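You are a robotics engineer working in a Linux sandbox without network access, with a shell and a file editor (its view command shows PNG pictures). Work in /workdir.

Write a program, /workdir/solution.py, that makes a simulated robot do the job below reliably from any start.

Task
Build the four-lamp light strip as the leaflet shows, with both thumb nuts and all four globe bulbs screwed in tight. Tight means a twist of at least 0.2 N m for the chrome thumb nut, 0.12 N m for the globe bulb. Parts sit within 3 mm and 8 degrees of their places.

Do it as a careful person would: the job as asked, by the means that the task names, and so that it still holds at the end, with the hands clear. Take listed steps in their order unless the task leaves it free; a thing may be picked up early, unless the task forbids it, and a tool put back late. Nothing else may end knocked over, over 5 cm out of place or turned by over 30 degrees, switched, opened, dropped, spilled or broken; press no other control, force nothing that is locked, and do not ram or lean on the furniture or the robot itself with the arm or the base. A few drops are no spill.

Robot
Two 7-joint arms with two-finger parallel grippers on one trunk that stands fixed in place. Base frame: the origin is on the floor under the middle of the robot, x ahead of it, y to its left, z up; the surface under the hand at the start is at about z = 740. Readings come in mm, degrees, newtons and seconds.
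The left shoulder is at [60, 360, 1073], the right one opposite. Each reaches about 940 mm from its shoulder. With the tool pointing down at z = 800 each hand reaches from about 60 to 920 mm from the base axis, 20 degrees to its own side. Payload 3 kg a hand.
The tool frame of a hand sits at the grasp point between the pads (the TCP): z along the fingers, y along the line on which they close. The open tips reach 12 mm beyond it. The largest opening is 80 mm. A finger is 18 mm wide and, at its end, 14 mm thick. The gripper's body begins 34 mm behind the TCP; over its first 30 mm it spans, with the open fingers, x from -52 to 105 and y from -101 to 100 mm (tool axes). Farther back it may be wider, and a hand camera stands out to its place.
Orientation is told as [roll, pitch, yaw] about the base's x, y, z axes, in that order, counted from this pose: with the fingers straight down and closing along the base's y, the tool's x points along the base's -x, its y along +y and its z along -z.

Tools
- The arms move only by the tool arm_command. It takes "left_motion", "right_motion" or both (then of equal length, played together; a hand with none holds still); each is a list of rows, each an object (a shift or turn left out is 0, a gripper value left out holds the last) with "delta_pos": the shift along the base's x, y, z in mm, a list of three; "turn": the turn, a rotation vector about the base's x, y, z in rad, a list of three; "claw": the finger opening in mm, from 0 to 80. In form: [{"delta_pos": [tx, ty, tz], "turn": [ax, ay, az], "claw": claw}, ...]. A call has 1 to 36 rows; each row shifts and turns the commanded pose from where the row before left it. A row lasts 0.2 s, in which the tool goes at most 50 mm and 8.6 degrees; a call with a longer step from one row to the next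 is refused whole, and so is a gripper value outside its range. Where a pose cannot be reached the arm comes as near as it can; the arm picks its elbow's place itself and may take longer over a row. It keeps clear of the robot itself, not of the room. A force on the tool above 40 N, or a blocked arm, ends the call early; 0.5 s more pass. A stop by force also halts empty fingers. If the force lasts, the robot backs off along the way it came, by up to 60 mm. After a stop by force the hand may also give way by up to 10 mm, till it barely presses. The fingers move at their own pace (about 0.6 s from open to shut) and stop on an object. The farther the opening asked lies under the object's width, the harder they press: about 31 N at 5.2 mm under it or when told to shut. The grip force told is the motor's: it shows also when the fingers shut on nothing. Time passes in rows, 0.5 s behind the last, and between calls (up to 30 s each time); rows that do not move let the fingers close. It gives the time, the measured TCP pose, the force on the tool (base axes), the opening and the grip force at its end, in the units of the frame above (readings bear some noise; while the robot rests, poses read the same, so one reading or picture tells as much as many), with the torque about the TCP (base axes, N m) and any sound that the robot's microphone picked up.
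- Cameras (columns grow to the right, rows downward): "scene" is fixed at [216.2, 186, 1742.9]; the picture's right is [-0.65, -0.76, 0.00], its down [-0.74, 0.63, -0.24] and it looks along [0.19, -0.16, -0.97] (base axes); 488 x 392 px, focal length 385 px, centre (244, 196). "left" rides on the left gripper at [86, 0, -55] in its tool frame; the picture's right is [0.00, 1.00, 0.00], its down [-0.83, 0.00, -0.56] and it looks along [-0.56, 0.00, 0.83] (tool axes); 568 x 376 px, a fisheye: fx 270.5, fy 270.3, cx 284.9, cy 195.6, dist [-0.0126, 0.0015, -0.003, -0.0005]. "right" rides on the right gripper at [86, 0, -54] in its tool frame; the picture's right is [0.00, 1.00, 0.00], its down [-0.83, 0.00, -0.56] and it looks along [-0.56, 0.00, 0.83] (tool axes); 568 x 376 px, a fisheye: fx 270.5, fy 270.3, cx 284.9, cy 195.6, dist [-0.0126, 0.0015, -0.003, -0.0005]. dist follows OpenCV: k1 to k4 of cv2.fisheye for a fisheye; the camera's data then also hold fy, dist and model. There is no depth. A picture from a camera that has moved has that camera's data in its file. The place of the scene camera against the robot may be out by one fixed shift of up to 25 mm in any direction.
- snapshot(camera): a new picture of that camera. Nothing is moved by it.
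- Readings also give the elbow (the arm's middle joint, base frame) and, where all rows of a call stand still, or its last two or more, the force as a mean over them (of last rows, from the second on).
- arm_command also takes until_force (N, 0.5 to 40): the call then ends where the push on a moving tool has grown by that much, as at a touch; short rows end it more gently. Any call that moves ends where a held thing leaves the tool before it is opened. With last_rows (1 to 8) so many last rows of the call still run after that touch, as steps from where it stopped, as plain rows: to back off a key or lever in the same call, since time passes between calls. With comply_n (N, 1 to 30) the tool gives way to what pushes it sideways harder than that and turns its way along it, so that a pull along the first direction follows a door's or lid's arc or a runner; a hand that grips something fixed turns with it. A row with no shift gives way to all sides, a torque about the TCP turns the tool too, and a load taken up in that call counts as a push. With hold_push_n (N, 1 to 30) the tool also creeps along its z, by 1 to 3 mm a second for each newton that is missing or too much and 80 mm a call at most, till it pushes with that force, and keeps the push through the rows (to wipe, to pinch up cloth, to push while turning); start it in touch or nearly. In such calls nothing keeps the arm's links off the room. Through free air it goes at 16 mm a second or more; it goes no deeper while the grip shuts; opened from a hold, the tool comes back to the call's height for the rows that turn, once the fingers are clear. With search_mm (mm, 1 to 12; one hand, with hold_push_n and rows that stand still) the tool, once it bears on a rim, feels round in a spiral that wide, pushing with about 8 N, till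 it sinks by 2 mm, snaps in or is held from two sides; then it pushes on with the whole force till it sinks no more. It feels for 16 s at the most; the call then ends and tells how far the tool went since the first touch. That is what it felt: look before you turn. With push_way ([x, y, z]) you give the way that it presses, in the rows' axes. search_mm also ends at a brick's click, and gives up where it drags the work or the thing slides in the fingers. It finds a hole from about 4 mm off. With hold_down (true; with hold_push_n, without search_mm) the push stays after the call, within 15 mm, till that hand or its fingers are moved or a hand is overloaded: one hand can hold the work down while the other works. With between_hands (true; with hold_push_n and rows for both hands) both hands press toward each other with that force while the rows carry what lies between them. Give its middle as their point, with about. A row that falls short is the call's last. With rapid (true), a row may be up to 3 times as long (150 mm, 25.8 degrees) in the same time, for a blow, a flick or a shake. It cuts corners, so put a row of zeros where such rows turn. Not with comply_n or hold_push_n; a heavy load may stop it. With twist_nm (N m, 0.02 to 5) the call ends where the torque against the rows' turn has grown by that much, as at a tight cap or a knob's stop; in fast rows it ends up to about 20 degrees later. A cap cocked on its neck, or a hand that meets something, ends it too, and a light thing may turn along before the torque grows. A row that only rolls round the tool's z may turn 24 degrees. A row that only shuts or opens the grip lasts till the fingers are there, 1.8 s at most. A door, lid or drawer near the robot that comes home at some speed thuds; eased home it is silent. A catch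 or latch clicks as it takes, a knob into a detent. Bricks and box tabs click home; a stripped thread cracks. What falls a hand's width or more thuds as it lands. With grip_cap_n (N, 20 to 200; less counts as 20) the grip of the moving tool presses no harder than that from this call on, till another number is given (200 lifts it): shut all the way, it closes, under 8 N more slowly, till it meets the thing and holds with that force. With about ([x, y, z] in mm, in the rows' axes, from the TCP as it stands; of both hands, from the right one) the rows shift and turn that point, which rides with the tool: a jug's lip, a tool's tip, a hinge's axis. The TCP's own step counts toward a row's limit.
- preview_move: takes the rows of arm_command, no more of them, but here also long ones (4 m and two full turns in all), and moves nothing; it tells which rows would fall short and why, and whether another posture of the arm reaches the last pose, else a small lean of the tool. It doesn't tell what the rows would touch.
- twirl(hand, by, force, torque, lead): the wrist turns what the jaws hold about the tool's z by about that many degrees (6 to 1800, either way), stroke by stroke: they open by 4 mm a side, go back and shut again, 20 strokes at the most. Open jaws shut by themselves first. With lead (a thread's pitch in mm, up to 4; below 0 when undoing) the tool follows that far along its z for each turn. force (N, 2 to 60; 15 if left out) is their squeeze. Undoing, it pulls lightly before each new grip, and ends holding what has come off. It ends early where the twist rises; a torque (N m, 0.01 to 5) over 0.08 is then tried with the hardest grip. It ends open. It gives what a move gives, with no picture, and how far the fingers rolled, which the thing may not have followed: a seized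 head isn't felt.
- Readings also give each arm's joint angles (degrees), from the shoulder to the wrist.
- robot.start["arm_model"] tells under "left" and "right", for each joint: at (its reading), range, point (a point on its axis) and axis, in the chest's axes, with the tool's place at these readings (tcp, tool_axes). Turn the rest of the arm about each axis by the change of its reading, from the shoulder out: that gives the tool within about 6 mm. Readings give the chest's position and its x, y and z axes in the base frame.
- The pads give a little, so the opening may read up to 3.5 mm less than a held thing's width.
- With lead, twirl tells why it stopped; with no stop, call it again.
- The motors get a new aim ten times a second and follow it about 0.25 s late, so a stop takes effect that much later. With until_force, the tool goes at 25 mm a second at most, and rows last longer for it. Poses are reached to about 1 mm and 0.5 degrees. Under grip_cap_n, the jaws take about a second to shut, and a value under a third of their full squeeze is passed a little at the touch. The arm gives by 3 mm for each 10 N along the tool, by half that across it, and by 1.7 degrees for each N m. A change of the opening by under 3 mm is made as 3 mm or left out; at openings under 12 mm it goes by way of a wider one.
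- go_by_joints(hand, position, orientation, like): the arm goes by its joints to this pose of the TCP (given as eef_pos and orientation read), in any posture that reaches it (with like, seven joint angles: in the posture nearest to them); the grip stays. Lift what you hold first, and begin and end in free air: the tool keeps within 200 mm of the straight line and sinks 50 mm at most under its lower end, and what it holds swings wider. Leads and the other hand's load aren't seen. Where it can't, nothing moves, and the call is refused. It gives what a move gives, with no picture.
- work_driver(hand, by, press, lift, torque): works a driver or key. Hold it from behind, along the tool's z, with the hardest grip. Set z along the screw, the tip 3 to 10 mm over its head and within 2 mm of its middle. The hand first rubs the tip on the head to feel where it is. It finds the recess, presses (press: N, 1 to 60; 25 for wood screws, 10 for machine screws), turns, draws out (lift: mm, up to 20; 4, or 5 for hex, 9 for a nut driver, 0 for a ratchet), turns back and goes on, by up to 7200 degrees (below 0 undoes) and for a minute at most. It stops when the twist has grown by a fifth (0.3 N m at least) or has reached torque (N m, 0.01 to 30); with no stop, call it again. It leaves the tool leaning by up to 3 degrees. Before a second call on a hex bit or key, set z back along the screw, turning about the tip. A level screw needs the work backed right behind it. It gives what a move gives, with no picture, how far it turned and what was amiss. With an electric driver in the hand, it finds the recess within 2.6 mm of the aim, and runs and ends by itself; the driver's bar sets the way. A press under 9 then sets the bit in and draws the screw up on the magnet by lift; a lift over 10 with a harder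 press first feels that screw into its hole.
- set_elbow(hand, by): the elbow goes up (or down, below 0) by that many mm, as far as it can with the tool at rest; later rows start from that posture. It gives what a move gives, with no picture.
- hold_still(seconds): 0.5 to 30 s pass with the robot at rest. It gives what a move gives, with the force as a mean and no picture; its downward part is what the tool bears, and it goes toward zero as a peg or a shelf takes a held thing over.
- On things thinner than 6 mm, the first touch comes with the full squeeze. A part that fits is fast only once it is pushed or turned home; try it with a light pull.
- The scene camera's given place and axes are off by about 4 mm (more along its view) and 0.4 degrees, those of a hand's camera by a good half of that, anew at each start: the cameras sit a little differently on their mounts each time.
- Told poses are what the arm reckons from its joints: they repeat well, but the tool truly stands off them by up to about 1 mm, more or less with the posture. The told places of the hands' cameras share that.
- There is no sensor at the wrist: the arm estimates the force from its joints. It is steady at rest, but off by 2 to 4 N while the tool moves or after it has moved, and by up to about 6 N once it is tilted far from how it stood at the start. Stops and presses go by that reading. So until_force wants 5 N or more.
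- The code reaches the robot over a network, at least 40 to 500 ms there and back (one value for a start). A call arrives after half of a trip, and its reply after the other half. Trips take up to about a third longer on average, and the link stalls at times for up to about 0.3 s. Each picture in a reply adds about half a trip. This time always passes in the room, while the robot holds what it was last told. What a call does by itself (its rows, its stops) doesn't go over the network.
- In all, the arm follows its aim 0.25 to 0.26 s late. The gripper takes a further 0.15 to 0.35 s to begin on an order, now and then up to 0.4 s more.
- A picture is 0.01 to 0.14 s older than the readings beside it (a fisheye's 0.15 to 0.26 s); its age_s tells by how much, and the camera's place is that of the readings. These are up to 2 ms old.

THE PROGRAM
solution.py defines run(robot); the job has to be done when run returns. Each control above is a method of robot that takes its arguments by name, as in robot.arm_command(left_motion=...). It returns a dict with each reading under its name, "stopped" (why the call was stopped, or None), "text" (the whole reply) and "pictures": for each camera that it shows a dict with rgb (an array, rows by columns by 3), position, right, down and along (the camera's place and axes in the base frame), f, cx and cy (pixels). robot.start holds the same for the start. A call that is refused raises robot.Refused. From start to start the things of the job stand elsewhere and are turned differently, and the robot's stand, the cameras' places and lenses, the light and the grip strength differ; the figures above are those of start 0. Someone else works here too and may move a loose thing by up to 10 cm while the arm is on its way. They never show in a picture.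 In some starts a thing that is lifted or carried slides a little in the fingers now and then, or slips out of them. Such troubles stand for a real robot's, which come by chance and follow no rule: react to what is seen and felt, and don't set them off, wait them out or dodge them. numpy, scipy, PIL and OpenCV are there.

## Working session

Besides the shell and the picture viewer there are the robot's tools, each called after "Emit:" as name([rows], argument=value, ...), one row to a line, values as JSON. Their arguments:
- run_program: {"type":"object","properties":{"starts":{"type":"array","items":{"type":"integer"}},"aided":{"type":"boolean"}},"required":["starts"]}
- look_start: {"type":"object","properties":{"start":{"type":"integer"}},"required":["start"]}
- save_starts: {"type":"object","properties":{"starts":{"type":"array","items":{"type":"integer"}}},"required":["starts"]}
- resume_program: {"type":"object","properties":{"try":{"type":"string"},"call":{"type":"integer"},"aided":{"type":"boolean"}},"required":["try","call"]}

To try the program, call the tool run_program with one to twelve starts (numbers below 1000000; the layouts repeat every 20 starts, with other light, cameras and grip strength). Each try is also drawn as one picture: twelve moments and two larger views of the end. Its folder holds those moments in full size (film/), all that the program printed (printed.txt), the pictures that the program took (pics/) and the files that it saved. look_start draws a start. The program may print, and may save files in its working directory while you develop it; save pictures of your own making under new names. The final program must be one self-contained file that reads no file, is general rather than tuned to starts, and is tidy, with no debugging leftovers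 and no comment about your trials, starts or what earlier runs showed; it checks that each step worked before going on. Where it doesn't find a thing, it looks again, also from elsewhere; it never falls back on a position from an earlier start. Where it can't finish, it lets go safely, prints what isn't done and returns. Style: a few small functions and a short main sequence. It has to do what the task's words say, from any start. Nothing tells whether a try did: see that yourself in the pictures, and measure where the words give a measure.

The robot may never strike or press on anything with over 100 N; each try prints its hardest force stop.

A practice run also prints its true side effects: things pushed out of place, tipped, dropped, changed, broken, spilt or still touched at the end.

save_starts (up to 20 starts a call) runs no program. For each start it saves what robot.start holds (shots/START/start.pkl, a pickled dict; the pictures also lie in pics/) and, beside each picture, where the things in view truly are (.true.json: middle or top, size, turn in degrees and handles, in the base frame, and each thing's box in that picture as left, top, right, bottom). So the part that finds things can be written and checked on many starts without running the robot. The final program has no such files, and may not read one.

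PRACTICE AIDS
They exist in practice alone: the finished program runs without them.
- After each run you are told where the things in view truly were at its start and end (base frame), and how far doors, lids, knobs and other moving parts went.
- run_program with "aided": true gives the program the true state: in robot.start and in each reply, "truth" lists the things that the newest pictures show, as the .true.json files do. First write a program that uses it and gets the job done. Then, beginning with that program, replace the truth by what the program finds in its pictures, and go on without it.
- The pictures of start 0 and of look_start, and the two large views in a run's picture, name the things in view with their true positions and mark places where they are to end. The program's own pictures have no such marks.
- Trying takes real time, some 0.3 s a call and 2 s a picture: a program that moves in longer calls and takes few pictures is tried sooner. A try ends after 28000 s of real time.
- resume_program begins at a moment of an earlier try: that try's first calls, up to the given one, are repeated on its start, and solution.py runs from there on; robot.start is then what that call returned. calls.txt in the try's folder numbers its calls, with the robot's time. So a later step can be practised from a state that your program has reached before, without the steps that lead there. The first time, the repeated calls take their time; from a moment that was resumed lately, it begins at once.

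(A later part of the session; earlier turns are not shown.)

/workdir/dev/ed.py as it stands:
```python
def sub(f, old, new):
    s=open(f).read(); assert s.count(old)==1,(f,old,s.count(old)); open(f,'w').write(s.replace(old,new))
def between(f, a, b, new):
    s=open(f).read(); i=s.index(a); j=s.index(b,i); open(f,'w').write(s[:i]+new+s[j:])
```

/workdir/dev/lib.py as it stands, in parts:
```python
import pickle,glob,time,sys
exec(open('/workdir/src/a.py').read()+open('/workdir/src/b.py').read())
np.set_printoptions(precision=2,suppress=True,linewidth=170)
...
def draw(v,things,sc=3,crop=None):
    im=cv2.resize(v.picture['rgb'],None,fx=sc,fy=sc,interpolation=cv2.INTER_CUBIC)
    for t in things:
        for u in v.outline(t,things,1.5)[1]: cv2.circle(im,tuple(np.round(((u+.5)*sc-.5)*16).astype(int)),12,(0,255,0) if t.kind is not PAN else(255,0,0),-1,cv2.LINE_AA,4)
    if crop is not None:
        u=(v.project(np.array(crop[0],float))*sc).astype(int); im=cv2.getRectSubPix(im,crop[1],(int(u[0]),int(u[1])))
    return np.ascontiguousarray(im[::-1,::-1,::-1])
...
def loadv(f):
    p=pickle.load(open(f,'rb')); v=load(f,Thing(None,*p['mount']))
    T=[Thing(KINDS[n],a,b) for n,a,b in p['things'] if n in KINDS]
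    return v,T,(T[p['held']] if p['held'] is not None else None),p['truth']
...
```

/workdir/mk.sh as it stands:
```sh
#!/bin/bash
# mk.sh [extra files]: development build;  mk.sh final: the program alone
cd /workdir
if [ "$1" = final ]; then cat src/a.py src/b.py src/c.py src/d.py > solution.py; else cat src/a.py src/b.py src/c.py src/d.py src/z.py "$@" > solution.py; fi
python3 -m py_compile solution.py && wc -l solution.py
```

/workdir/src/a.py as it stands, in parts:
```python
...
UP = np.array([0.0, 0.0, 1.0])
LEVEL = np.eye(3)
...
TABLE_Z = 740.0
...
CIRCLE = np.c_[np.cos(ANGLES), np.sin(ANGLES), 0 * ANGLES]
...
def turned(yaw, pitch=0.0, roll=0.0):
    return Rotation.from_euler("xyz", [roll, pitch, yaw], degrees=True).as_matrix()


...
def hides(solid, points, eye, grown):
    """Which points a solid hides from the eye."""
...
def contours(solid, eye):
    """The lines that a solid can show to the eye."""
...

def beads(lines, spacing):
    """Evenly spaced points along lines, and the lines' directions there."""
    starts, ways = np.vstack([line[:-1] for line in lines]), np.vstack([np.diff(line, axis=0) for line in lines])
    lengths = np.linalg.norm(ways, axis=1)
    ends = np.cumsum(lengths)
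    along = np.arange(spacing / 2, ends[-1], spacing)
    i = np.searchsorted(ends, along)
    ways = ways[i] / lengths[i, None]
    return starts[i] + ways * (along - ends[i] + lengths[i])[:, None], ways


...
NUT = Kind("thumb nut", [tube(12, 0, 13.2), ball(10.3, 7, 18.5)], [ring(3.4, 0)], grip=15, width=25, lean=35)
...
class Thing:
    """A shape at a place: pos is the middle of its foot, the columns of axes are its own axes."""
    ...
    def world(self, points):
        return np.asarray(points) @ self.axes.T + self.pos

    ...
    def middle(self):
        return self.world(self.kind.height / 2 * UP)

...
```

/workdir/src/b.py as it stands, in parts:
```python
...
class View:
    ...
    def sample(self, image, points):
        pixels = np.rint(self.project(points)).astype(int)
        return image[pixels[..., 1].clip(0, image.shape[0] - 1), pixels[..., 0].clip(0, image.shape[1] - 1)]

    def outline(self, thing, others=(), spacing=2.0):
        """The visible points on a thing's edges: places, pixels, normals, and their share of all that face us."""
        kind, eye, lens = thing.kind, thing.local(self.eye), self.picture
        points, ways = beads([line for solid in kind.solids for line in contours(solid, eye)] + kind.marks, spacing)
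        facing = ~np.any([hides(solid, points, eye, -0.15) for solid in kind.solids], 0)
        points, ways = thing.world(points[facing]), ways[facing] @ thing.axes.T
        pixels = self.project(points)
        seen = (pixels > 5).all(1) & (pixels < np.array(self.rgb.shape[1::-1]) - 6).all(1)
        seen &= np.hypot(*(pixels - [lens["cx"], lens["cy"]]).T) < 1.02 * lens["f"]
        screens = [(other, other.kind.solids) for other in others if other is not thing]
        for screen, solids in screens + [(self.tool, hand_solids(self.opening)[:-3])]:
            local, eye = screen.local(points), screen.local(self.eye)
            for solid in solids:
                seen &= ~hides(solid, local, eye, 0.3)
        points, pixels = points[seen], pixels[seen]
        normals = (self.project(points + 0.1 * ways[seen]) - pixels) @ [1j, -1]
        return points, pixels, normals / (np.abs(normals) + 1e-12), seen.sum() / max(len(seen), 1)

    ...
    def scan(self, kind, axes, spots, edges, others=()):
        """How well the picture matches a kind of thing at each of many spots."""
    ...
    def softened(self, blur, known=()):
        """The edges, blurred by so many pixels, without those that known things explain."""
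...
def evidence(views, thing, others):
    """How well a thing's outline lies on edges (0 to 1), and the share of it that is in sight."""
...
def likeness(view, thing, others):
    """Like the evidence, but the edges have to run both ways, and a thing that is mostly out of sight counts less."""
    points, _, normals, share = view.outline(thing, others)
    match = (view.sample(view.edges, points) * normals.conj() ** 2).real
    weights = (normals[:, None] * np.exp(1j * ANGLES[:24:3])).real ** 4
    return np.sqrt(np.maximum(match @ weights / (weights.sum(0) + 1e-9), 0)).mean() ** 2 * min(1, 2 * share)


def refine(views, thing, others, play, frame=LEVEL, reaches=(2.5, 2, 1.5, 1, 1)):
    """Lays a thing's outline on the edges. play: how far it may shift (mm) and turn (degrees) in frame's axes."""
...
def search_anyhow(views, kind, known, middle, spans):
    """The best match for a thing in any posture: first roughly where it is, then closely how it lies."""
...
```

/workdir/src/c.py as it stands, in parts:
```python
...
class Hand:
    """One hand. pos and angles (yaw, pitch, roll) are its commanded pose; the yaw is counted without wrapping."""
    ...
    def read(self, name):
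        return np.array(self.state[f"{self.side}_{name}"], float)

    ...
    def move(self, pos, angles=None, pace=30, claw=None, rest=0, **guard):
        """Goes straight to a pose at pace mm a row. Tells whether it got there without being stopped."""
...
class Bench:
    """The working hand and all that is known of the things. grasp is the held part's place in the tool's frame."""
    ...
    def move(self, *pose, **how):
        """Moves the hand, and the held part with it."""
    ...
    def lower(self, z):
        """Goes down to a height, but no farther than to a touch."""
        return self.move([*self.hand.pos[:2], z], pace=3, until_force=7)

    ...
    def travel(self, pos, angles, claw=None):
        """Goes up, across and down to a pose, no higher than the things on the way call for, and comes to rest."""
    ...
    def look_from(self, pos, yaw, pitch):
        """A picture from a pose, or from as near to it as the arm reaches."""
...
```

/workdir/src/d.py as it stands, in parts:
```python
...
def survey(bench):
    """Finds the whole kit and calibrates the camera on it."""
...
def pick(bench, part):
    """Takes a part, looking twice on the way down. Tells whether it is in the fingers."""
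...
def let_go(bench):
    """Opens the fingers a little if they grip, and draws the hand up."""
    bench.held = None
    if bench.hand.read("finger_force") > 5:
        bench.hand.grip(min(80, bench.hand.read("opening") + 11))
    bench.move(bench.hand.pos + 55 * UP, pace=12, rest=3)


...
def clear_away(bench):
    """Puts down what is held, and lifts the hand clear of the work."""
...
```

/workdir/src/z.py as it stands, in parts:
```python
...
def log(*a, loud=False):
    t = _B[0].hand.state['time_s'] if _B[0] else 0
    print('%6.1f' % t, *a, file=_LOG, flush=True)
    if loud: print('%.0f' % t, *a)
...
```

```bash
cd /workdir && cp -r src src_038 && python3 - <<'E'
exec(open('dev/ed.py').read())
sub('src/a.py','''def beads(lines, spacing):''','''def horizons(solid, eye, up):
    """The lines along a chrome tube below which it mirrors the ground, and so can't be told from it."""
    facing = CIRCLE @ (solid.centre - eye)
    bright = (facing < 0) & ((solid.centre - eye) @ up > 2 * facing * (CIRCLE @ up))
    return [np.array([c - UP, c + UP]) * solid.half + solid.centre for c in CIRCLE[:-1][np.diff(bright)]]


def beads(lines, spacing):''')
sub('src/b.py','''        points, ways = beads([line for solid in kind.solids for line in contours(solid, eye)] + kind.marks, spacing)
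''','''        lines = [line for solid in kind.solids for line in contours(solid, eye)] + kind.marks
        points, ways = beads(lines + (horizons(kind.solids[0], eye, thing.axes[2]) if kind is NUT else []), spacing)
''')
E
cat > dev/t35.py <<'E'
exec(open('/workdir/dev/lib.py').read())
rows=[]
for c,ns in (([352,2,761],(102,103,104)),([352,2,761],(106,107,108)),([437,518,752],(111,112,113)),([437,518,752],(114,115,116)),([391,85,761],(122,123,124))):
    L=[loadv(f'runs/039_start1/v{n:03d}.pkl') for n in ns]; V=[l[0] for l in L]; T=L[-1][1]
    nut=min([t for t in T if t.kind is NUT],key=lambda t:np.linalg.norm(t.middle-c)); others=[t for t in T if t is not nut]
    s,m=search_anyhow(V,NUT,others,np.array([c[0]+3,c[1]-2,775.]),[50,50,32])
    print(ns,'%.2f'%s,m.middle,m.axes[:,2],'tilt %.0f'%m.tilt,[round(evidence([v],m,others)[0],2) for v in V])
    rows.append(np.hstack([draw(v,[m],4,(c,(260,260))) for v in V]))
    if c[0]==437:
        for n in (117,118):
            v=loadv(f'runs/039_start1/v{n:03d}.pkl')[0]; print('  close',evidence([v],m,others))
cv2.imwrite('m.png',np.vstack(rows))
E
python3 dev/t35.py
```

```text
(102, 103, 104) 0.57 [351.49  -0.76 761.08] [-0.14 -0.31 -0.94] tilt 160 [np.float64(0.7), np.float64(0.21), np.float64(0.78)]
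(106, 107, 108) 0.56 [352.12  -0.91 759.35] [-0.03 -0.24 -0.97] tilt 166 [np.float64(0.71), np.float64(0.3), np.float64(0.64)]
(111, 112, 113) 0.33 [439.6  519.35 749.24] [-0.04  0.3   0.95] tilt 18 [np.float64(0.41), np.float64(0.24), np.float64(0.32)]
  close (np.float64(0.15349362699329286), np.float64(1.0))
  close (np.float64(0.04494580284227966), np.float64(1.0))
(114, 115, 116) 0.38 [439.74 518.7  747.18] [ 0.12 -0.14  0.98] tilt 11 [np.float64(0.33), np.float64(0.34), np.float64(0.47)]
  close (np.float64(0.12966611781480333), np.float64(1.0))
  close (np.float64(0.07934840280609251), np.float64(1.0))
(122, 123, 124) 0.65 [390.98  84.11 758.85] [-0.02  0.1   1.  ] tilt 6 [np.float64(0.66), np.float64(0.73), np.float64(0.56)]
```

View /workdir/m.png

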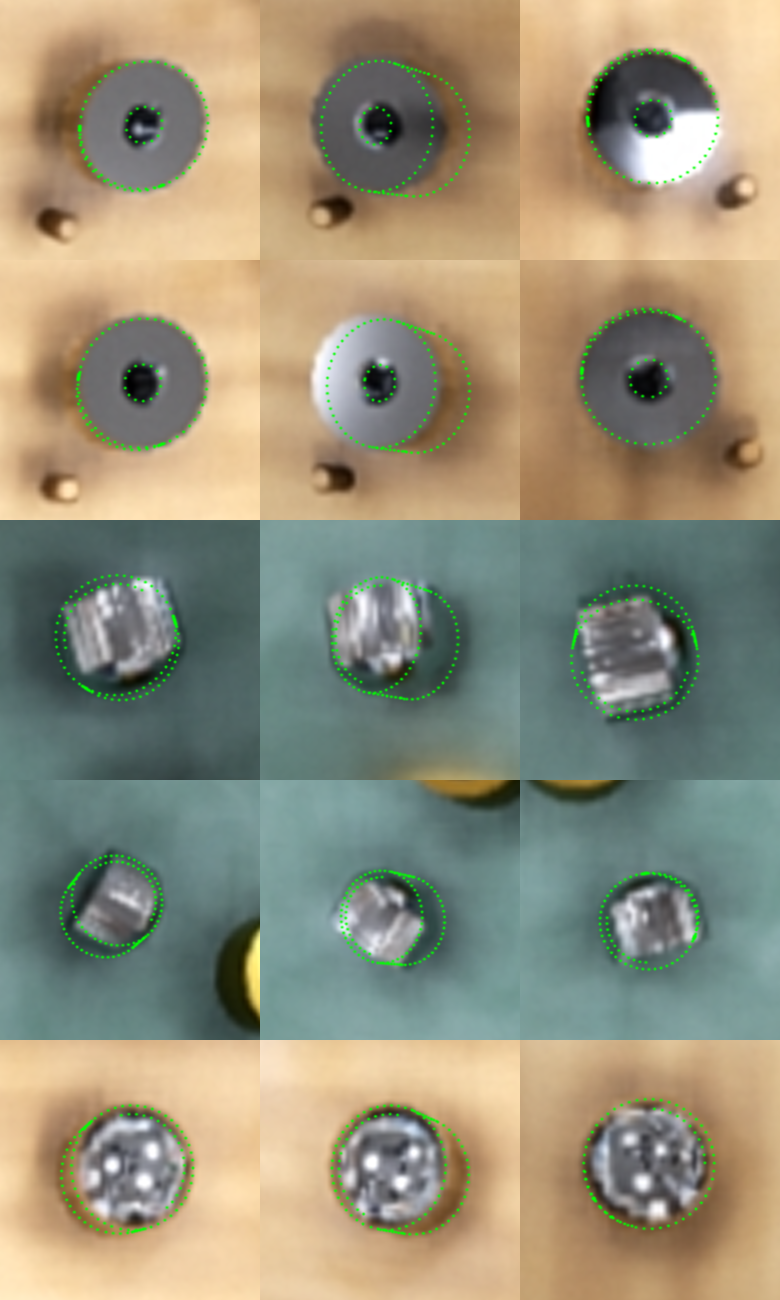

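```bash
cd /workdir && cat > dev/e_nut.py <<'E'

def run(robot):
    bench = Bench(robot); h = bench.hand
    Hand(robot, "right").move([320, -580, TABLE_Z + 340])
    survey(bench)
    nuts = [t for t in bench.things if t.kind is NUT]; rng = np.random.default_rng(int(robot.start['left_eef_pos'][0]))
    def views(part):
        around = np.r_[part.middle[:2], bench.board_z]
        log('SET', _N[0], part.middle, loud=True)
        for yaw, side in zip((0, 0, -90), (1, -1, 0)):
            bench.look_from([*(around + turned(yaw) @ [40, side * 65, 0])[:2], bench.board_z + 130], yaw, 15)
        c = [o for o in _TR[0] if 'nut' in o['name']]; c = min(c, key=lambda o: np.linalg.norm(np.array(o['centre']) - part.middle))
        log('TRUTH', c['centre'], c['yaw'], c['tilt'], loud=True)
        for z in (77, 36):
            bench.look_from(np.array(c['centre']) + [0, 0, z], -30, 0)
    for nut, spot, pitch in zip(nuts, ([360, 50, 0], [420, 480, -12]), (65, 70)):
        views(nut)
        pick(bench, nut)
        angles = np.array([rng.uniform(-30, 20), pitch, 0])
        pos = np.array(spot, float) + [0, 0, bench.board_z + (75 if spot[2] == 0 else 42)]
        bench.travel(pos + 30 * UP, angles); bench.lower(pos[2]); let_go(bench)
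        nut.pos = np.array(spot, float) + [0, 0, bench.board_z]; nut.axes = LEVEL
        views(nut)
    clear_away(bench)
E
./mk.sh dev/e_nut.py
```

```text
1195 solution.py
```

Emit:
run_program(starts=[7,8,9,10], aided=true)

```text
start 7: the program ran to its end; ended at 301 s after 157 calls; force stops 0; side effects: none; picture: runs/042_start7/film.png
truly, at the start (base frame, mm): porcelain lampholder middle [333.0, 220.0, 775.0], turned -90.0 degrees; brass lamp sleeve middle [397.0, 222.0, 764.0], turned -90.0 degrees; porcelain lampholder middle [333.0, 155.0, 775.0], turned -90.0 degrees; brass lamp sleeve middle [397.0, 155.0, 764.0], turned -90.0 degrees; porcelain lampholder middle [333.0, -55.0, 775.0], turned -90.0 degrees; brass lamp sleeve middle [397.0, -55.0, 764.0], turned -90.0 degrees; porcelain lampholder middle [333.0, -120.0, 775.0], turned -90.0 degrees; brass lamp sleeve middle [397.0, -122.0, 764.0], turned -90.0 degrees; black spacer middle [333.0, 85.0, 762.0], turned -90.0 degrees; black spacer middle [333.0, 15.0, 762.0], turned -90.0 degrees; chrome lamp cover middle [573.0, 50.0, 762.0], turned -90.0 degrees; chrome thumb nut middle [397.0, 85.0, 761.0], turned -90.0 degrees; chrome thumb nut middle [397.0, 15.0, 761.0], turned -90.0 degrees; globe bulb middle [335.0, 295.0, 789.0], turned -90.0 degrees; globe bulb middle [419.0, 295.0, 789.0], turned -90.0 degrees; globe bulb middle [335.0, -195.0, 789.0], turned -90.0 degrees
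truly, at the end (base frame, mm): porcelain lampholder middle [333.0, 220.0, 775.0], turned -90.0 degrees; brass lamp sleeve middle [397.0, 222.0, 764.0], turned -90.0 degrees; porcelain lampholder middle [333.0, 155.0, 775.0], turned -90.0 degrees; brass lamp sleeve middle [397.0, 155.0, 764.0], turned -90.0 degrees; porcelain lampholder middle [333.0, -55.0, 775.0], turned -90.0 degrees; brass lamp sleeve middle [397.0, -55.0, 764.0], turned -90.0 degrees; porcelain lampholder middle [333.0, -120.0, 775.0], turned -90.0 degrees; brass lamp sleeve middle [397.0, -122.0, 764.0], turned -90.0 degrees; black spacer middle [333.0, 85.0, 762.0], turned -90.0 degrees; black spacer middle [333.0, 15.0, 762.0], turned -90.0 degrees; chrome lamp cover middle [573.0, 50.0, 762.0], turned -90.0 degrees; chrome thumb nut middle [397.0, 85.0, 761.0], turned -90.0 degrees; chrome thumb nut middle [359.0, 49.0, 764.0], turned -88.0 degrees; globe bulb middle [335.0, 295.0, 789.0], turned -90.0 degrees; globe bulb middle [419.0, 295.0, 789.0], turned -90.0 degrees; globe bulb middle [335.0, -195.0, 789.0], turned -90.0 degrees
67 SET 8 [397.06  14.75 760.08]
86 TRUTH [397.0, 15.0, 761.0] -90.0 0
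119 SET 15 [360.    50.   760.08]
129 TRUTH [359.0, 49.0, 764.0] -88.0 90
137 SET 20 [397.26  84.87 760.08]
147 TRUTH [397.0, 85.0, 761.0] -90.0 0
235 FOUND AGAIN thumb nut [ 698.07 -175.66  772.67] yaw 140.62 tilt 51.6 mid [ 692.55 -171.1   778.35] TRUE [397.0, 85.0, 761.0] foot 752.0 yaw -90.0 tilt 0
277 SET 36 [420.   480.   748.08]
288 TRUTH [397.0, 85.0, 761.0] -90.0 0

start 8: the program ran to its end; ended at 296 s after 155 calls; force stops 0; side effects: none; picture: runs/042_start8/film.png
truly, at the start (base frame, mm): porcelain lampholder middle [333.0, 220.0, 775.0], turned -90.0 degrees; brass lamp sleeve middle [397.0, 222.0, 764.0], turned -90.0 degrees; porcelain lampholder middle [333.0, 155.0, 775.0], turned -90.0 degrees; brass lamp sleeve middle [397.0, 155.0, 764.0], turned -90.0 degrees; porcelain lampholder middle [333.0, -55.0, 775.0], turned -90.0 degrees; brass lamp sleeve middle [397.0, -55.0, 764.0], turned -90.0 degrees; porcelain lampholder middle [333.0, -120.0, 775.0], turned -90.0 degrees; brass lamp sleeve middle [397.0, -122.0, 764.0], turned -90.0 degrees; black spacer middle [333.0, 85.0, 762.0], turned -90.0 degrees; black spacer middle [333.0, 15.0, 762.0], turned -90.0 degrees; chrome lamp cover middle [573.0, 50.0, 762.0], turned -90.0 degrees; chrome thumb nut middle [397.0, 85.0, 761.0], turned -90.0 degrees; chrome thumb nut middle [397.0, 15.0, 761.0], turned -90.0 degrees; globe bulb middle [335.0, 295.0, 789.0], turned -90.0 degrees; globe bulb middle [419.0, 295.0, 789.0], turned -90.0 degrees; globe bulb middle [335.0, -195.0, 789.0], turned -90.0 degrees
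truly, at the end (base frame, mm): porcelain lampholder middle [333.0, 220.0, 775.0], turned -90.0 degrees; brass lamp sleeve middle [397.0, 222.0, 764.0], turned -90.0 degrees; porcelain lampholder middle [333.0, 155.0, 775.0], turned -90.0 degrees; brass lamp sleeve middle [397.0, 155.0, 764.0], turned -90.0 degrees; porcelain lampholder middle [333.0, -55.0, 775.0], turned -90.0 degrees; brass lamp sleeve middle [397.0, -55.0, 764.0], turned -90.0 degrees; porcelain lampholder middle [333.0, -120.0, 775.0], turned -90.0 degrees; brass lamp sleeve middle [397.0, -122.0, 764.0], turned -90.0 degrees; black spacer middle [333.0, 85.0, 762.0], turned -90.0 degrees; black spacer middle [333.0, 15.0, 762.0], turned -90.0 degrees; chrome lamp cover middle [573.0, 50.0, 762.0], turned -90.0 degrees; chrome thumb nut middle [397.0, 85.0, 761.0], turned -90.0 degrees; chrome thumb nut middle [369.0, 30.0, 764.0], turned -67.0 degrees; globe bulb middle [419.0, 295.0, 789.0], turned -90.0 degrees; globe bulb middle [335.0, -195.0, 789.0], turned -90.0 degrees; globe bulb middle [419.0, -195.0, 789.0], turned -90.0 degrees
65 SET 8 [396.91  14.86 760.34]
84 TRUTH [397.0, 15.0, 761.0] -90.0 0
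116 SET 15 [360.    50.   760.34]
125 TRUTH [369.0, 30.0, 764.0] -67.0 90
133 SET 20 [396.98  85.12 760.34]
143 TRUTH [397.0, 85.0, 761.0] -90.0 0
230 FOUND AGAIN thumb nut [367.84  29.23 754.91] yaw -0.14 tilt 0.0 TRUE [369.0, 30.0, 764.0] foot 747.0 yaw -67.0 tilt 90
273 SET 35 [420.   480.   748.34]
284 TRUTH [397.0, 85.0, 761.0] -90.0 0

start 9: the program ran to its end; ended at 259 s after 135 calls; force stops 0; side effects: none; picture: runs/042_start9/film.png
truly, at the start (base frame, mm): porcelain lampholder middle [333.0, 220.0, 775.0], turned -90.0 degrees; brass lamp sleeve middle [397.0, 222.0, 764.0], turned -90.0 degrees; porcelain lampholder middle [333.0, 155.0, 775.0], turned -90.0 degrees; brass lamp sleeve middle [397.0, 155.0, 764.0], turned -90.0 degrees; porcelain lampholder middle [333.0, -55.0, 775.0], turned -90.0 degrees; brass lamp sleeve middle [397.0, -55.0, 764.0], turned -90.0 degrees; porcelain lampholder middle [333.0, -120.0, 775.0], turned -90.0 degrees; brass lamp sleeve middle [397.0, -122.0, 764.0], turned -90.0 degrees; black spacer middle [333.0, 85.0, 762.0], turned -90.0 degrees; black spacer middle [333.0, 15.0, 762.0], turned -90.0 degrees; chrome lamp cover middle [573.0, 50.0, 762.0], turned -90.0 degrees; chrome thumb nut middle [397.0, 85.0, 761.0], turned -90.0 degrees; chrome thumb nut middle [397.0, 15.0, 761.0], turned -90.0 degrees; globe bulb middle [335.0, 295.0, 789.0], turned -90.0 degrees; globe bulb middle [419.0, 295.0, 789.0], turned -90.0 degrees; globe bulb middle [335.0, -195.0, 789.0], turned -90.0 degrees
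truly, at the end (base frame, mm): porcelain lampholder middle [333.0, 220.0, 775.0], turned -90.0 degrees; brass lamp sleeve middle [397.0, 222.0, 764.0], turned -90.0 degrees; porcelain lampholder middle [333.0, 155.0, 775.0], turned -90.0 degrees; brass lamp sleeve middle [397.0, 155.0, 764.0], turned -90.0 degrees; porcelain lampholder middle [333.0, -55.0, 775.0], turned -90.0 degrees; brass lamp sleeve middle [397.0, -55.0, 764.0], turned -90.0 degrees; porcelain lampholder middle [333.0, -120.0, 775.0], turned -90.0 degrees; brass lamp sleeve middle [397.0, -122.0, 764.0], turned -90.0 degrees; black spacer middle [333.0, 85.0, 762.0], turned -90.0 degrees; black spacer middle [333.0, 15.0, 762.0], turned -90.0 degrees; chrome lamp cover middle [573.0, 50.0, 762.0], turned -90.0 degrees; chrome thumb nut middle [397.0, 85.0, 761.0], turned -90.0 degrees; chrome thumb nut middle [379.0, 49.0, 761.0], turned -81.0 degrees; globe bulb middle [335.0, 295.0, 789.0], turned -90.0 degrees; globe bulb middle [335.0, -195.0, 789.0], turned -90.0 degrees; globe bulb middle [419.0, -195.0, 789.0], turned -90.0 degrees
74 SET 8 [396.99  14.08 760.41]
96 TRUTH [397.0, 15.0, 761.0] -90.0 0
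136 SET 15 [360.    50.   760.41]
149 TRUTH [379.0, 49.0, 761.0] -81.0 180
159 SET 20 [397.05  84.35 760.41]
173 TRUTH [397.0, 85.0, 761.0] -90.0 0
202 FOUND AGAIN thumb nut [378.3   48.32 771.23] yaw -39.75 tilt 172.9 mid [379.37  47.95 762.16] TRUE [379.0, 49.0, 761.0] foot 752.0 yaw -81.0 tilt 180
230 SET 29 [420.   480.   748.41]
243 TRUTH [397.0, 85.0, 761.0] -90.0 0

start 10: the program crashed; ended at 261 s after 131 calls; force stops 0; side effects: none; picture: runs/042_start10/film.png
truly, at the start (base frame, mm): porcelain lampholder middle [333.0, 220.0, 775.0], turned -90.0 degrees; brass lamp sleeve middle [397.0, 222.0, 764.0], turned -90.0 degrees; porcelain lampholder middle [333.0, 155.0, 775.0], turned -90.0 degrees; brass lamp sleeve middle [397.0, 155.0, 764.0], turned -90.0 degrees; porcelain lampholder middle [333.0, -55.0, 775.0], turned -90.0 degrees; brass lamp sleeve middle [397.0, -55.0, 764.0], turned -90.0 degrees; porcelain lampholder middle [333.0, -120.0, 775.0], turned -90.0 degrees; brass lamp sleeve middle [397.0, -122.0, 764.0], turned -90.0 degrees; black spacer middle [333.0, 85.0, 762.0], turned -90.0 degrees; black spacer middle [333.0, 15.0, 762.0], turned -90.0 degrees; chrome lamp cover middle [573.0, 50.0, 762.0], turned -90.0 degrees; chrome thumb nut middle [397.0, 85.0, 761.0], turned -90.0 degrees; chrome thumb nut middle [397.0, 15.0, 761.0], turned -90.0 degrees; globe bulb middle [335.0, 295.0, 789.0], turned -90.0 degrees; globe bulb middle [419.0, 295.0, 789.0], turned -90.0 degrees; globe bulb middle [335.0, -195.0, 789.0], turned -90.0 degrees
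truly, at the end (base frame, mm): porcelain lampholder middle [333.0, 220.0, 775.0], turned -90.0 degrees; brass lamp sleeve middle [397.0, 222.0, 764.0], turned -90.0 degrees; porcelain lampholder middle [333.0, 155.0, 775.0], turned -90.0 degrees; brass lamp sleeve middle [397.0, 155.0, 764.0], turned -90.0 degrees; porcelain lampholder middle [333.0, -55.0, 775.0], turned -90.0 degrees; brass lamp sleeve middle [397.0, -55.0, 764.0], turned -90.0 degrees; porcelain lampholder middle [333.0, -120.0, 775.0], turned -90.0 degrees; brass lamp sleeve middle [397.0, -122.0, 764.0], turned -90.0 degrees; black spacer middle [333.0, 85.0, 762.0], turned -90.0 degrees; black spacer middle [333.0, 15.0, 762.0], turned -90.0 degrees; chrome lamp cover middle [573.0, 50.0, 762.0], turned -90.0 degrees; chrome thumb nut middle [397.0, 85.0, 761.0], turned -90.0 degrees; chrome thumb nut middle [352.0, 19.0, 764.0], turned 75.0 degrees; globe bulb middle [335.0, 295.0, 789.0], turned -90.0 degrees; globe bulb middle [419.0, 295.0, 789.0], turned -90.0 degrees; globe bulb middle [335.0, -195.0, 789.0], turned -90.0 degrees
73 SET 8 [397.21  14.89 760.32]
94 TRUTH [397.0, 15.0, 761.0] -90.0 0
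131 SET 15 [360.    50.   760.32]
143 TRUTH [352.0, 19.0, 764.0] 75.0 90
152 SET 20 [397.16  84.75 760.32]
165 TRUTH [397.0, 85.0, 761.0] -90.0 0
Traceback (most recent call last):
  File "solution.py", line 1189, in run
    pick(bench, nut)
    ~~~~^^^^^^^^^^^^
  File "solution.py", line 848, in pick
    if not still_there(bench, bench.look_closely(), part):
           ~~~~~~~~~~~^^^^^^^^^^^^^^^^^^^^^^^^^^^^^^^^^^^
  File "solution.py", line 838, in still_there
    find_again(bench, other)
    ~~~~~~~~~~^^^^^^^^^^^^^^
  File "solution.py", line 1141, in g
    t0 = time.time(); r = f(*a, **k); after(r, time.time() - t0, *a, **k); return r
                          ~^^^^^^^^^
  File "solution.py", line 742, in find_again
    raise Failure(f"a {part.kind.name} is lost")
<run_path>.Failure: a thumb nut is lost
```

```bash
cd /workdir && cat > dev/t34.py <<'E'
exec(open('/workdir/dev/lib.py').read())
rows=[]
for s,c,ns in ((7,[359,49,764],range(15,20)),(8,[369,30,764],range(15,20)),(10,[352,19,764],range(15,20)),(9,[379,49,761],range(15,20)),(9,[397,15,761],range(8,13))):
    rows.append(np.hstack([draw(loadv(f'runs/042_start{s}/v{n:03d}.pkl')[0],[],4,(c,(280,240))) for n in ns]))
cv2.imwrite('m.png',np.vstack(rows))
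E
python3 dev/t34.py
```

```text
(no output)
```

View /workdir/m.png

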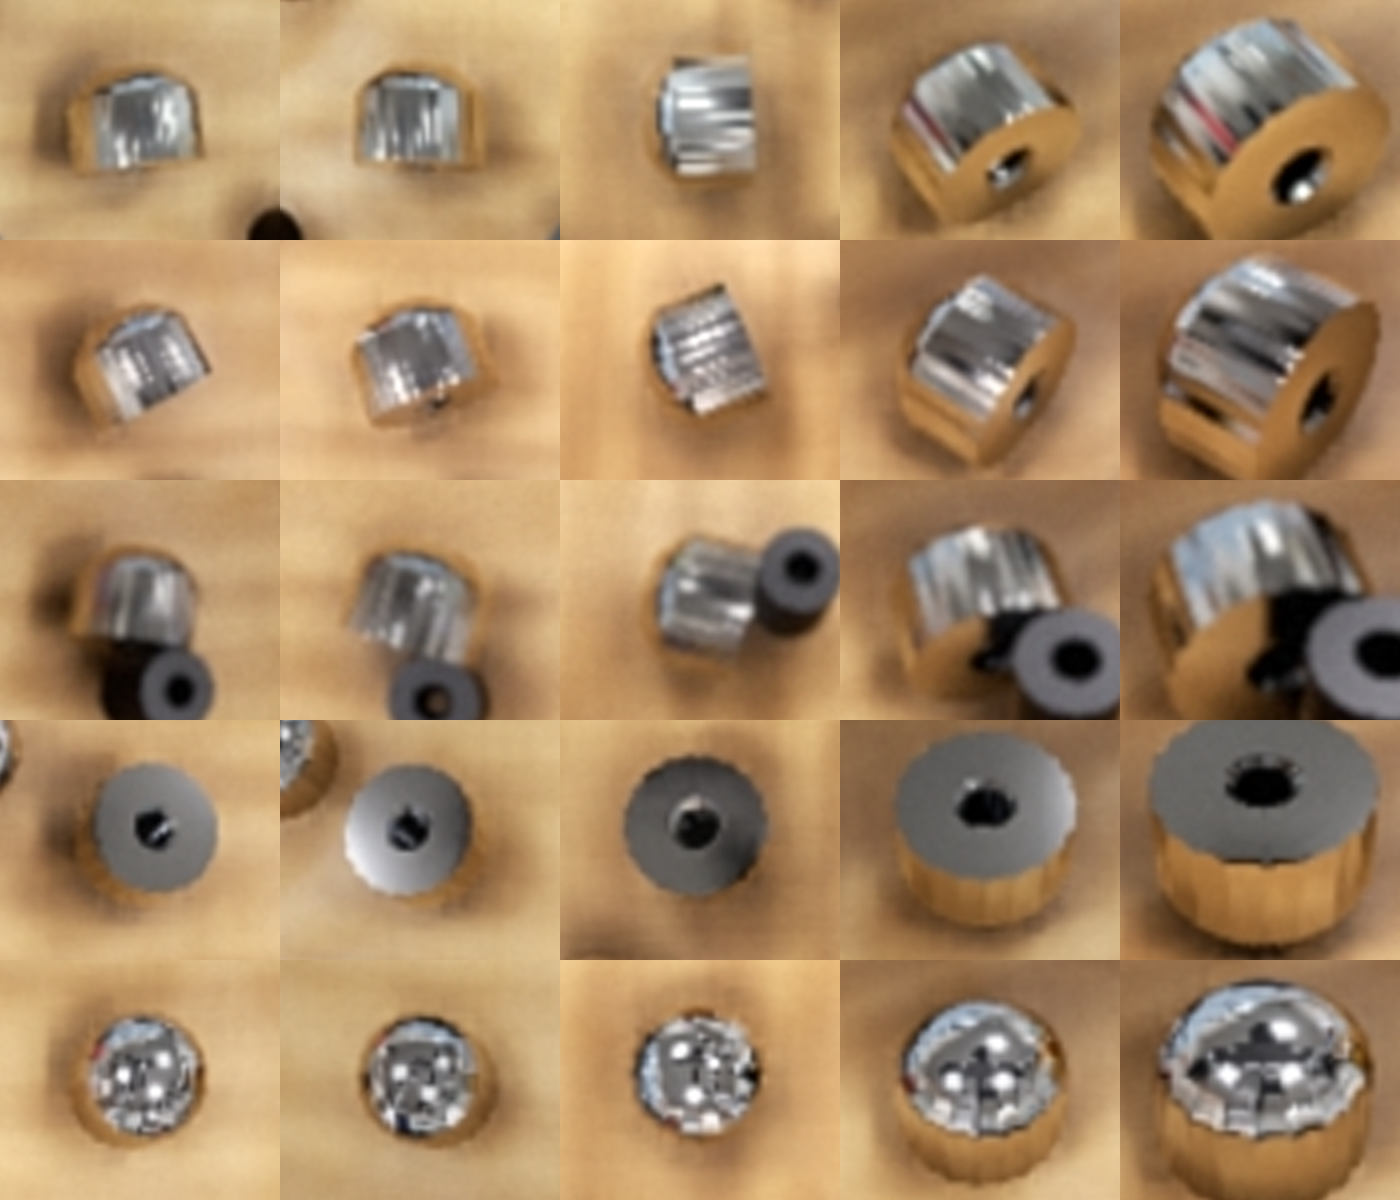

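```bash
cd /workdir && cp src_038/a.py src_038/b.py src/ && python3 - <<'E'
exec(open('dev/ed.py').read())
sub('src/a.py','''def beads(lines, spacing):''','''def streaks(solid, eye, up):
    """The lines along a knurled chrome tube where it mirrors the room, not the ground."""
    facing = CIRCLE @ (solid.centre - eye)
    bright = (facing < 0) & ((solid.centre - eye) @ up > 2 * facing * (CIRCLE @ up))
    return [np.array([c - UP, c + UP]) * solid.half + solid.centre for c in CIRCLE[bright][::STEP]]


def beads(lines, spacing):''')
sub('src/b.py','''        points, ways = beads([line for solid in kind.solids for line in contours(solid, eye)] + kind.marks, spacing)
        facing = ~np.any([hides(solid, points, eye, -0.15) for solid in kind.solids], 0)
''','''        lines = [line for solid in kind.solids for line in contours(solid, eye)] + kind.marks
        mirroring = kind is NUT and thing.tilt > 45  # all but its top then looks like the ground
        points, ways = beads(lines + (streaks(kind.solids[0], eye, thing.axes[2]) if mirroring else []), spacing)
        facing = ~np.any([hides(solid, points, eye, -0.15) for solid in kind.solids], 0)
        if mirroring:
            facing &= thing.world(points)[:, 2] > thing.middle[2] + LOW
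''')
E
cat > dev/t35.py <<'E'
exec(open('/workdir/dev/lib.py').read())
STEP=int(sys.argv[1]); LOW=float(sys.argv[2])
rows=[]
S=[('039_start1',[352,2,761],(102,103,104),(105,)),('039_start1',[437,518,752],(111,112,113),(117,118)),('039_start1',[437,518,752],(114,115,116),(117,118)),
 ('042_start7',[359,49,764],(15,16,17),(18,19)),('042_start8',[369,30,764],(15,16,17),(18,19)),('042_start10',[352,19,764],(15,16,17),(18,19)),('042_start9',[379,49,761],(15,16,17),(18,19)),
 ('039_start1',[391,85,761],(122,123,124),(125,))]+[(f'042_start{s}',[397,15,761],(8,9,10),(11,12)) for s in (7,8,9,10)]
for run,c,ns,cl in S:
    L=[loadv(f'runs/{run}/v{n:03d}.pkl') for n in ns]; V=[l[0] for l in L]; T=L[-1][1]
    nut=min([t for t in T if t.kind is NUT],key=lambda t:np.linalg.norm(t.middle-c)); others=[t for t in T if t is not nut]
    s,m=search_anyhow(V,NUT,others,np.array([c[0]+3,c[1]-2,775.]),[60,60,32])
    C=[loadv(f'runs/{run}/v{n:03d}.pkl')[0] for n in cl]
    print(run,ns,'%.2f'%s,m.middle-c,m.axes[:,2],'tilt %.0f'%m.tilt,np.array([evidence([v],m,others)[0] for v in V+C]),flush=True)
    rows.append(np.hstack([draw(v,[m],3,(c,(200,170))) for v in (V+C+C)[:5]]))
cv2.imwrite(sys.argv[3],np.hstack([np.vstack(rows[:6]),np.vstack(rows[6:])]))
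E
(python3 dev/t35.py 3 4 m.png > tmp/o1 & python3 dev/t35.py 2 6 m1.png > tmp/o2; wait); cat tmp/o1; echo; cat tmp/o2
```

```text
039_start1 (102, 103, 104) 0.62 [ 0.09 -0.71 -0.78] [-0.07 -0.05 -1.  ] tilt 175 [0.68 0.41 0.73 0.45]
039_start1 (111, 112, 113) 0.36 [ 2.98  1.39 -2.87] [-0.12  0.3   0.95] tilt 19 [0.47 0.28 0.31 0.13 0.06]
039_start1 (114, 115, 116) 0.38 [ 2.73  0.39 -4.55] [ 0.13 -0.1   0.99] tilt 9 [0.37 0.34 0.44 0.15 0.09]
042_start7 (15, 16, 17) 0.36 [ 2.55 -0.42 -7.54] [ 0.52 -0.21 -0.83] tilt 146 [0.37 0.45 0.26 0.18 0.21]
042_start8 (15, 16, 17) 0.37 [-0.84  1.69 -4.24] [ 0.2   0.33 -0.92] tilt 157 [0.38 0.33 0.4  0.21 0.28]
042_start10 (15, 16, 17) 0.36 [-1.79  0.94  1.31] [0.57 0.19 0.8 ] tilt 37 [0.42 0.29 0.36 0.16 0.08]
042_start9 (15, 16, 17) 0.64 [ 0.18 -0.74  0.98] [ 0.09 -0.   -1.  ] tilt 175 [0.58 0.63 0.67 0.38 0.37]
039_start1 (122, 123, 124) 0.65 [-0.02 -0.89 -2.15] [-0.02  0.1   1.  ] tilt 6 [0.66 0.73 0.56 0.58]
042_start7 (8, 9, 10) 0.60 [ 0.25 -0.68 -1.95] [0.03 0.1  0.99] tilt 6 [0.51 0.63 0.64 0.44 0.44]
042_start8 (8, 9, 10) 0.62 [-0.   -0.12 -1.73] [0.03 0.06 1.  ] tilt 4 [0.59 0.72 0.52 0.52 0.44]
042_start9 (8, 9, 10) 0.61 [-0.15 -1.06 -1.75] [0.03 0.08 1.  ] tilt 5 [0.59 0.65 0.57 0.51 0.44]
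042_start10 (8, 9, 10) 0.52 [ 0.07 -0.08 -1.57] [0.04 0.08 1.  ] tilt 5 [0.49 0.58 0.46 0.45 0.37]

039_start1 (102, 103, 104) 0.61 [ 0.13 -0.71 -0.86] [-0.07 -0.05 -1.  ] tilt 175 [0.68 0.4  0.72 0.46]
039_start1 (111, 112, 113) 0.38 [-1.27  1.06 -9.55] [-0.6  -0.04 -0.8 ] tilt 143 [ 0.41  0.26  0.45  0.07 -0.1 ]
039_start1 (114, 115, 116) 0.38 [ 2.73  0.39 -4.55] [ 0.13 -0.1   0.99] tilt 9 [0.37 0.34 0.44 0.15 0.09]
042_start7 (15, 16, 17) 0.37 [ 3.04 -0.29 -8.08] [ 0.55 -0.17 -0.82] tilt 145 [0.38 0.47 0.26 0.37 0.23]
042_start8 (15, 16, 17) 0.42 [  4.93  -0.43 -10.43] [ 0.59  0.16 -0.79] tilt 142 [0.37 0.35 0.48 0.35 0.1 ]
042_start10 (15, 16, 17) 0.37 [-0.98 -1.93 -5.37] [ 0.24 -0.29 -0.93] tilt 158 [0.36 0.37 0.37 0.29 0.19]
042_start9 (15, 16, 17) 0.64 [ 0.1  -0.74  1.  ] [ 0.09  0.   -1.  ] tilt 175 [0.58 0.63 0.67 0.38 0.38]
039_start1 (122, 123, 124) 0.65 [-0.02 -0.89 -2.15] [-0.02  0.1   1.  ] tilt 6 [0.66 0.73 0.56 0.58]
042_start7 (8, 9, 10) 0.60 [ 0.25 -0.68 -1.95] [0.03 0.1  0.99] tilt 6 [0.51 0.63 0.64 0.44 0.44]
042_start8 (8, 9, 10) 0.62 [-0.   -0.12 -1.73] [0.03 0.06 1.  ] tilt 4 [0.59 0.72 0.52 0.52 0.44]
042_start9 (8, 9, 10) 0.61 [-0.15 -1.06 -1.75] [0.03 0.08 1.  ] tilt 5 [0.59 0.65 0.57 0.51 0.44]
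042_start10 (8, 9, 10) 0.52 [ 0.07 -0.08 -1.57] [0.04 0.08 1.  ] tilt 5 [0.49 0.58 0.46 0.45 0.37]
```

View /workdir/m.png

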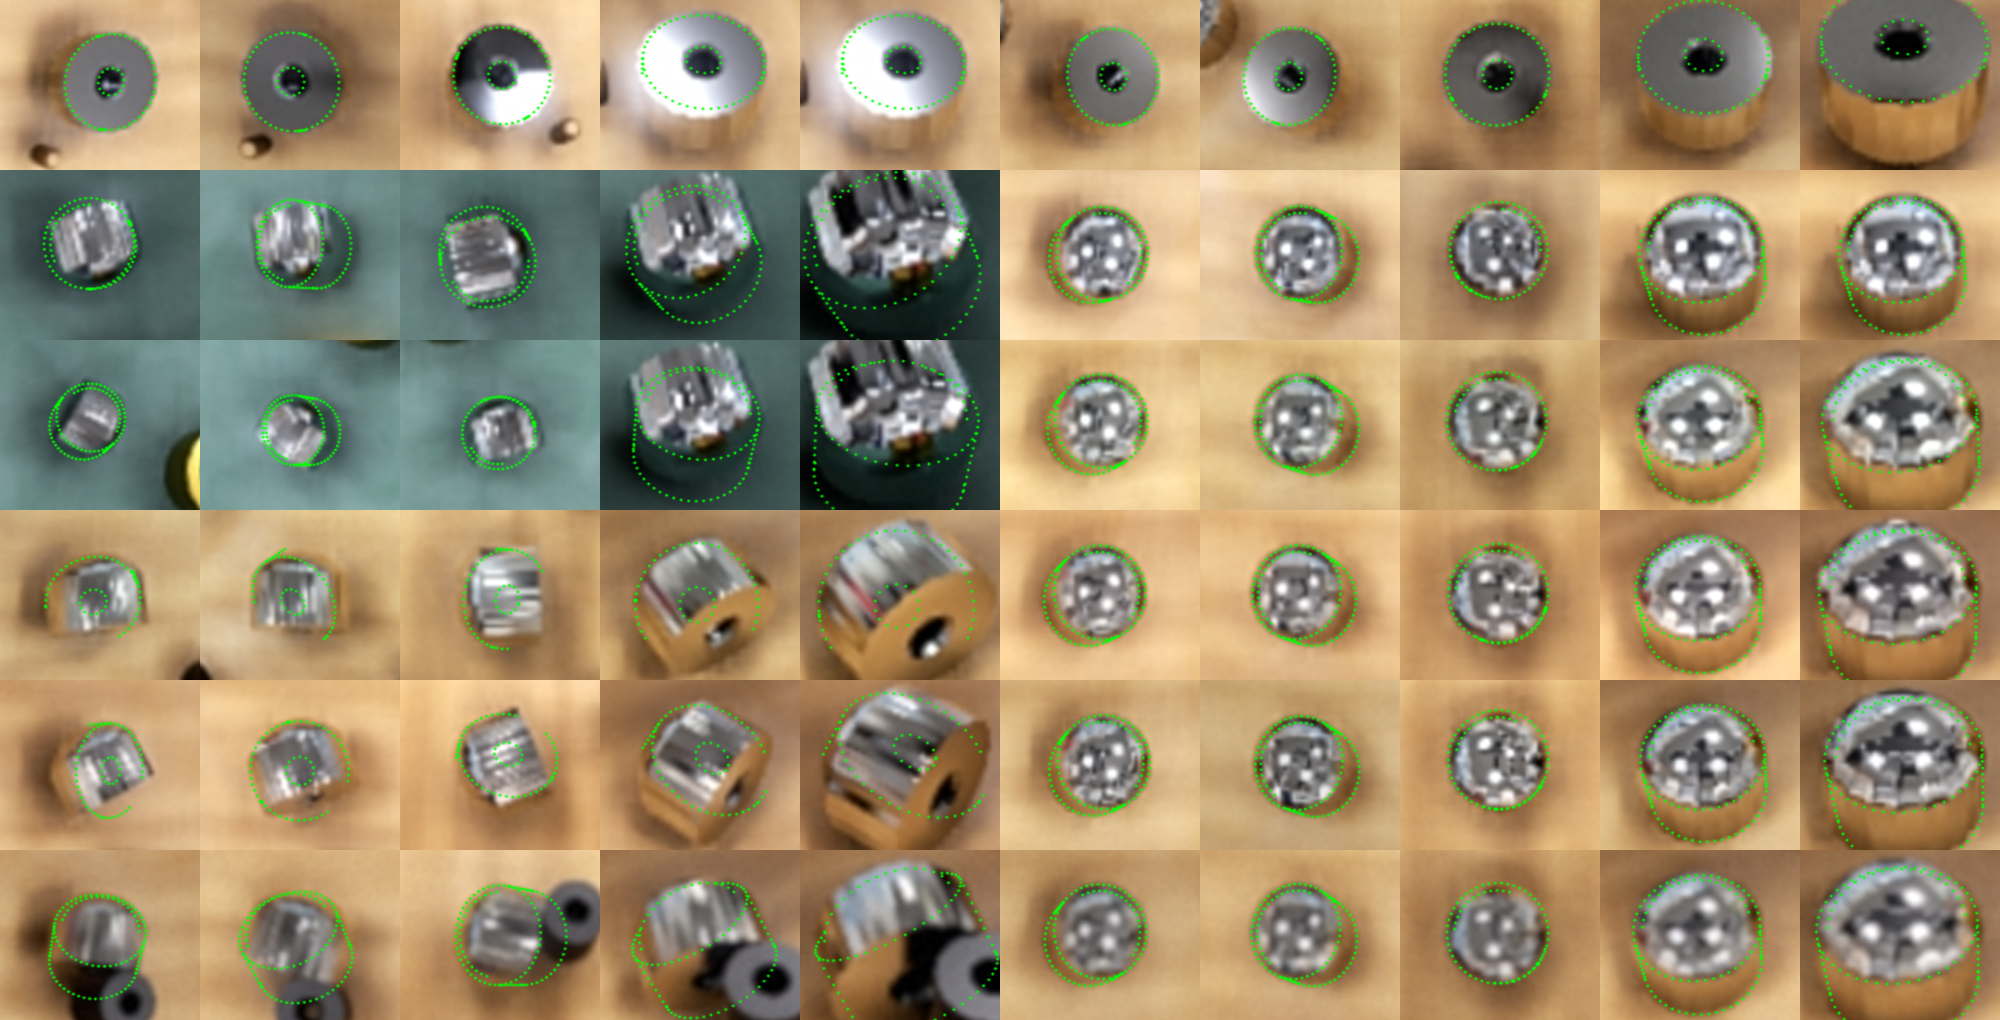

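```bash
cd /workdir && cat > dev/t36.py <<'E'
exec(open('/workdir/dev/lib.py').read())
STEP=int(sys.argv[1]); LOW=float(sys.argv[2])
rows=[]
S=[('039_start1',[437,518,752],(111,112,113),(117,118),194),
 ('042_start7',[359,49,764],(15,16,17),(18,19),2),('042_start8',[369,30,764],(15,16,17),(18,19),23),('042_start10',[352,19,764],(15,16,17),(18,19),-15)]
for run,c,ns,cl,yaw in S:
    L=[loadv(f'runs/{run}/v{n:03d}.pkl') for n in ns]; V=[l[0] for l in L]; T=L[-1][1]
    nut=min([t for t in T if t.kind is NUT],key=lambda t:np.linalg.norm(t.middle-c)); others=[t for t in T if t is not nut]
    C=[loadv(f'runs/{run}/v{n:03d}.pkl')[0] for n in cl]
    for flip in (180,0):
        m=Thing(NUT,c,turned(yaw+flip,90)); m.pos=np.array(c)-[0,0,1]-9.25*m.axes[:,2]
        refine(V,m,others,[2,2,2,5,5,5])
        print(run,flip,'like',np.array([likeness(v,m,others) for v in V]),m.middle-c,'tilt %.0f'%m.tilt,np.array([evidence([v],m,others)[0] for v in V+C]),'scan',np.array([v.scan(NUT,m.axes,m.pos[None],v.softened(1.6,others))[0] for v in V]),'tint',np.array([v.sample(v.tints['pale'],m.world(NUT.core)).mean() for v in V]))
    rows.append(np.hstack([draw(v,[m],5,(c,(360,300))) for v in (V+C+C)[:5]]))
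cv2.imwrite('m.png',np.vstack(rows))
E
python3 dev/t36.py 3 5
```

```text
039_start1 180 like [0. 0. 0.] [ 0.38  0.31 -2.05] tilt 91 [-0.05 -0.04 -0.03 -0.02  0.01] scan [-0.05 -0.05 -0.04] tint [1. 1. 1.]
039_start1 0 like [0.33 0.21 0.05] [ 0.99  0.08 -0.88] tilt 90 [0.33 0.27 0.05 0.07 0.07] scan [0.2  0.11 0.12] tint [1. 1. 1.]
042_start7 180 like [0.07 0.1  0.03] [-1.2  -0.22 -1.32] tilt 92 [ 0.07  0.09  0.03 -0.01  0.05] scan [0.03 0.05 0.02] tint [0.69 0.63 0.79]
042_start7 0 like [0.2  0.18 0.21] [-0.22  0.21 -1.42] tilt 90 [0.21 0.18 0.21 0.25 0.2 ] scan [0.14 0.11 0.11] tint [0.75 0.76 1.  ]
042_start8 180 like [0.03 0.06 0.  ] [-0.74 -0.71 -1.37] tilt 91 [ 0.04  0.07 -0.01  0.06  0.17] scan [ 0.03 -0.02  0.02] tint [0.69 0.85 0.78]
042_start8 0 like [0.23 0.22 0.22] [ 0.04  0.2  -0.26] tilt 89 [0.22 0.23 0.23 0.23 0.35] scan [0.18 0.16 0.12] tint [0.77 0.74 0.97]
042_start10 180 like [0.18 0.06 0.07] [-1.44 -0.23 -1.27] tilt 92 [ 0.18  0.06  0.08 -0.02  0.05] scan [0.13 0.04 0.02] tint [0.77 0.73 0.82]
042_start10 0 like [0.38 0.21 0.18] [-0.02  0.09 -0.41] tilt 89 [0.37 0.21 0.18 0.37 0.32] scan [0.21 0.11 0.12] tint [0.73 0.91 0.77]
```

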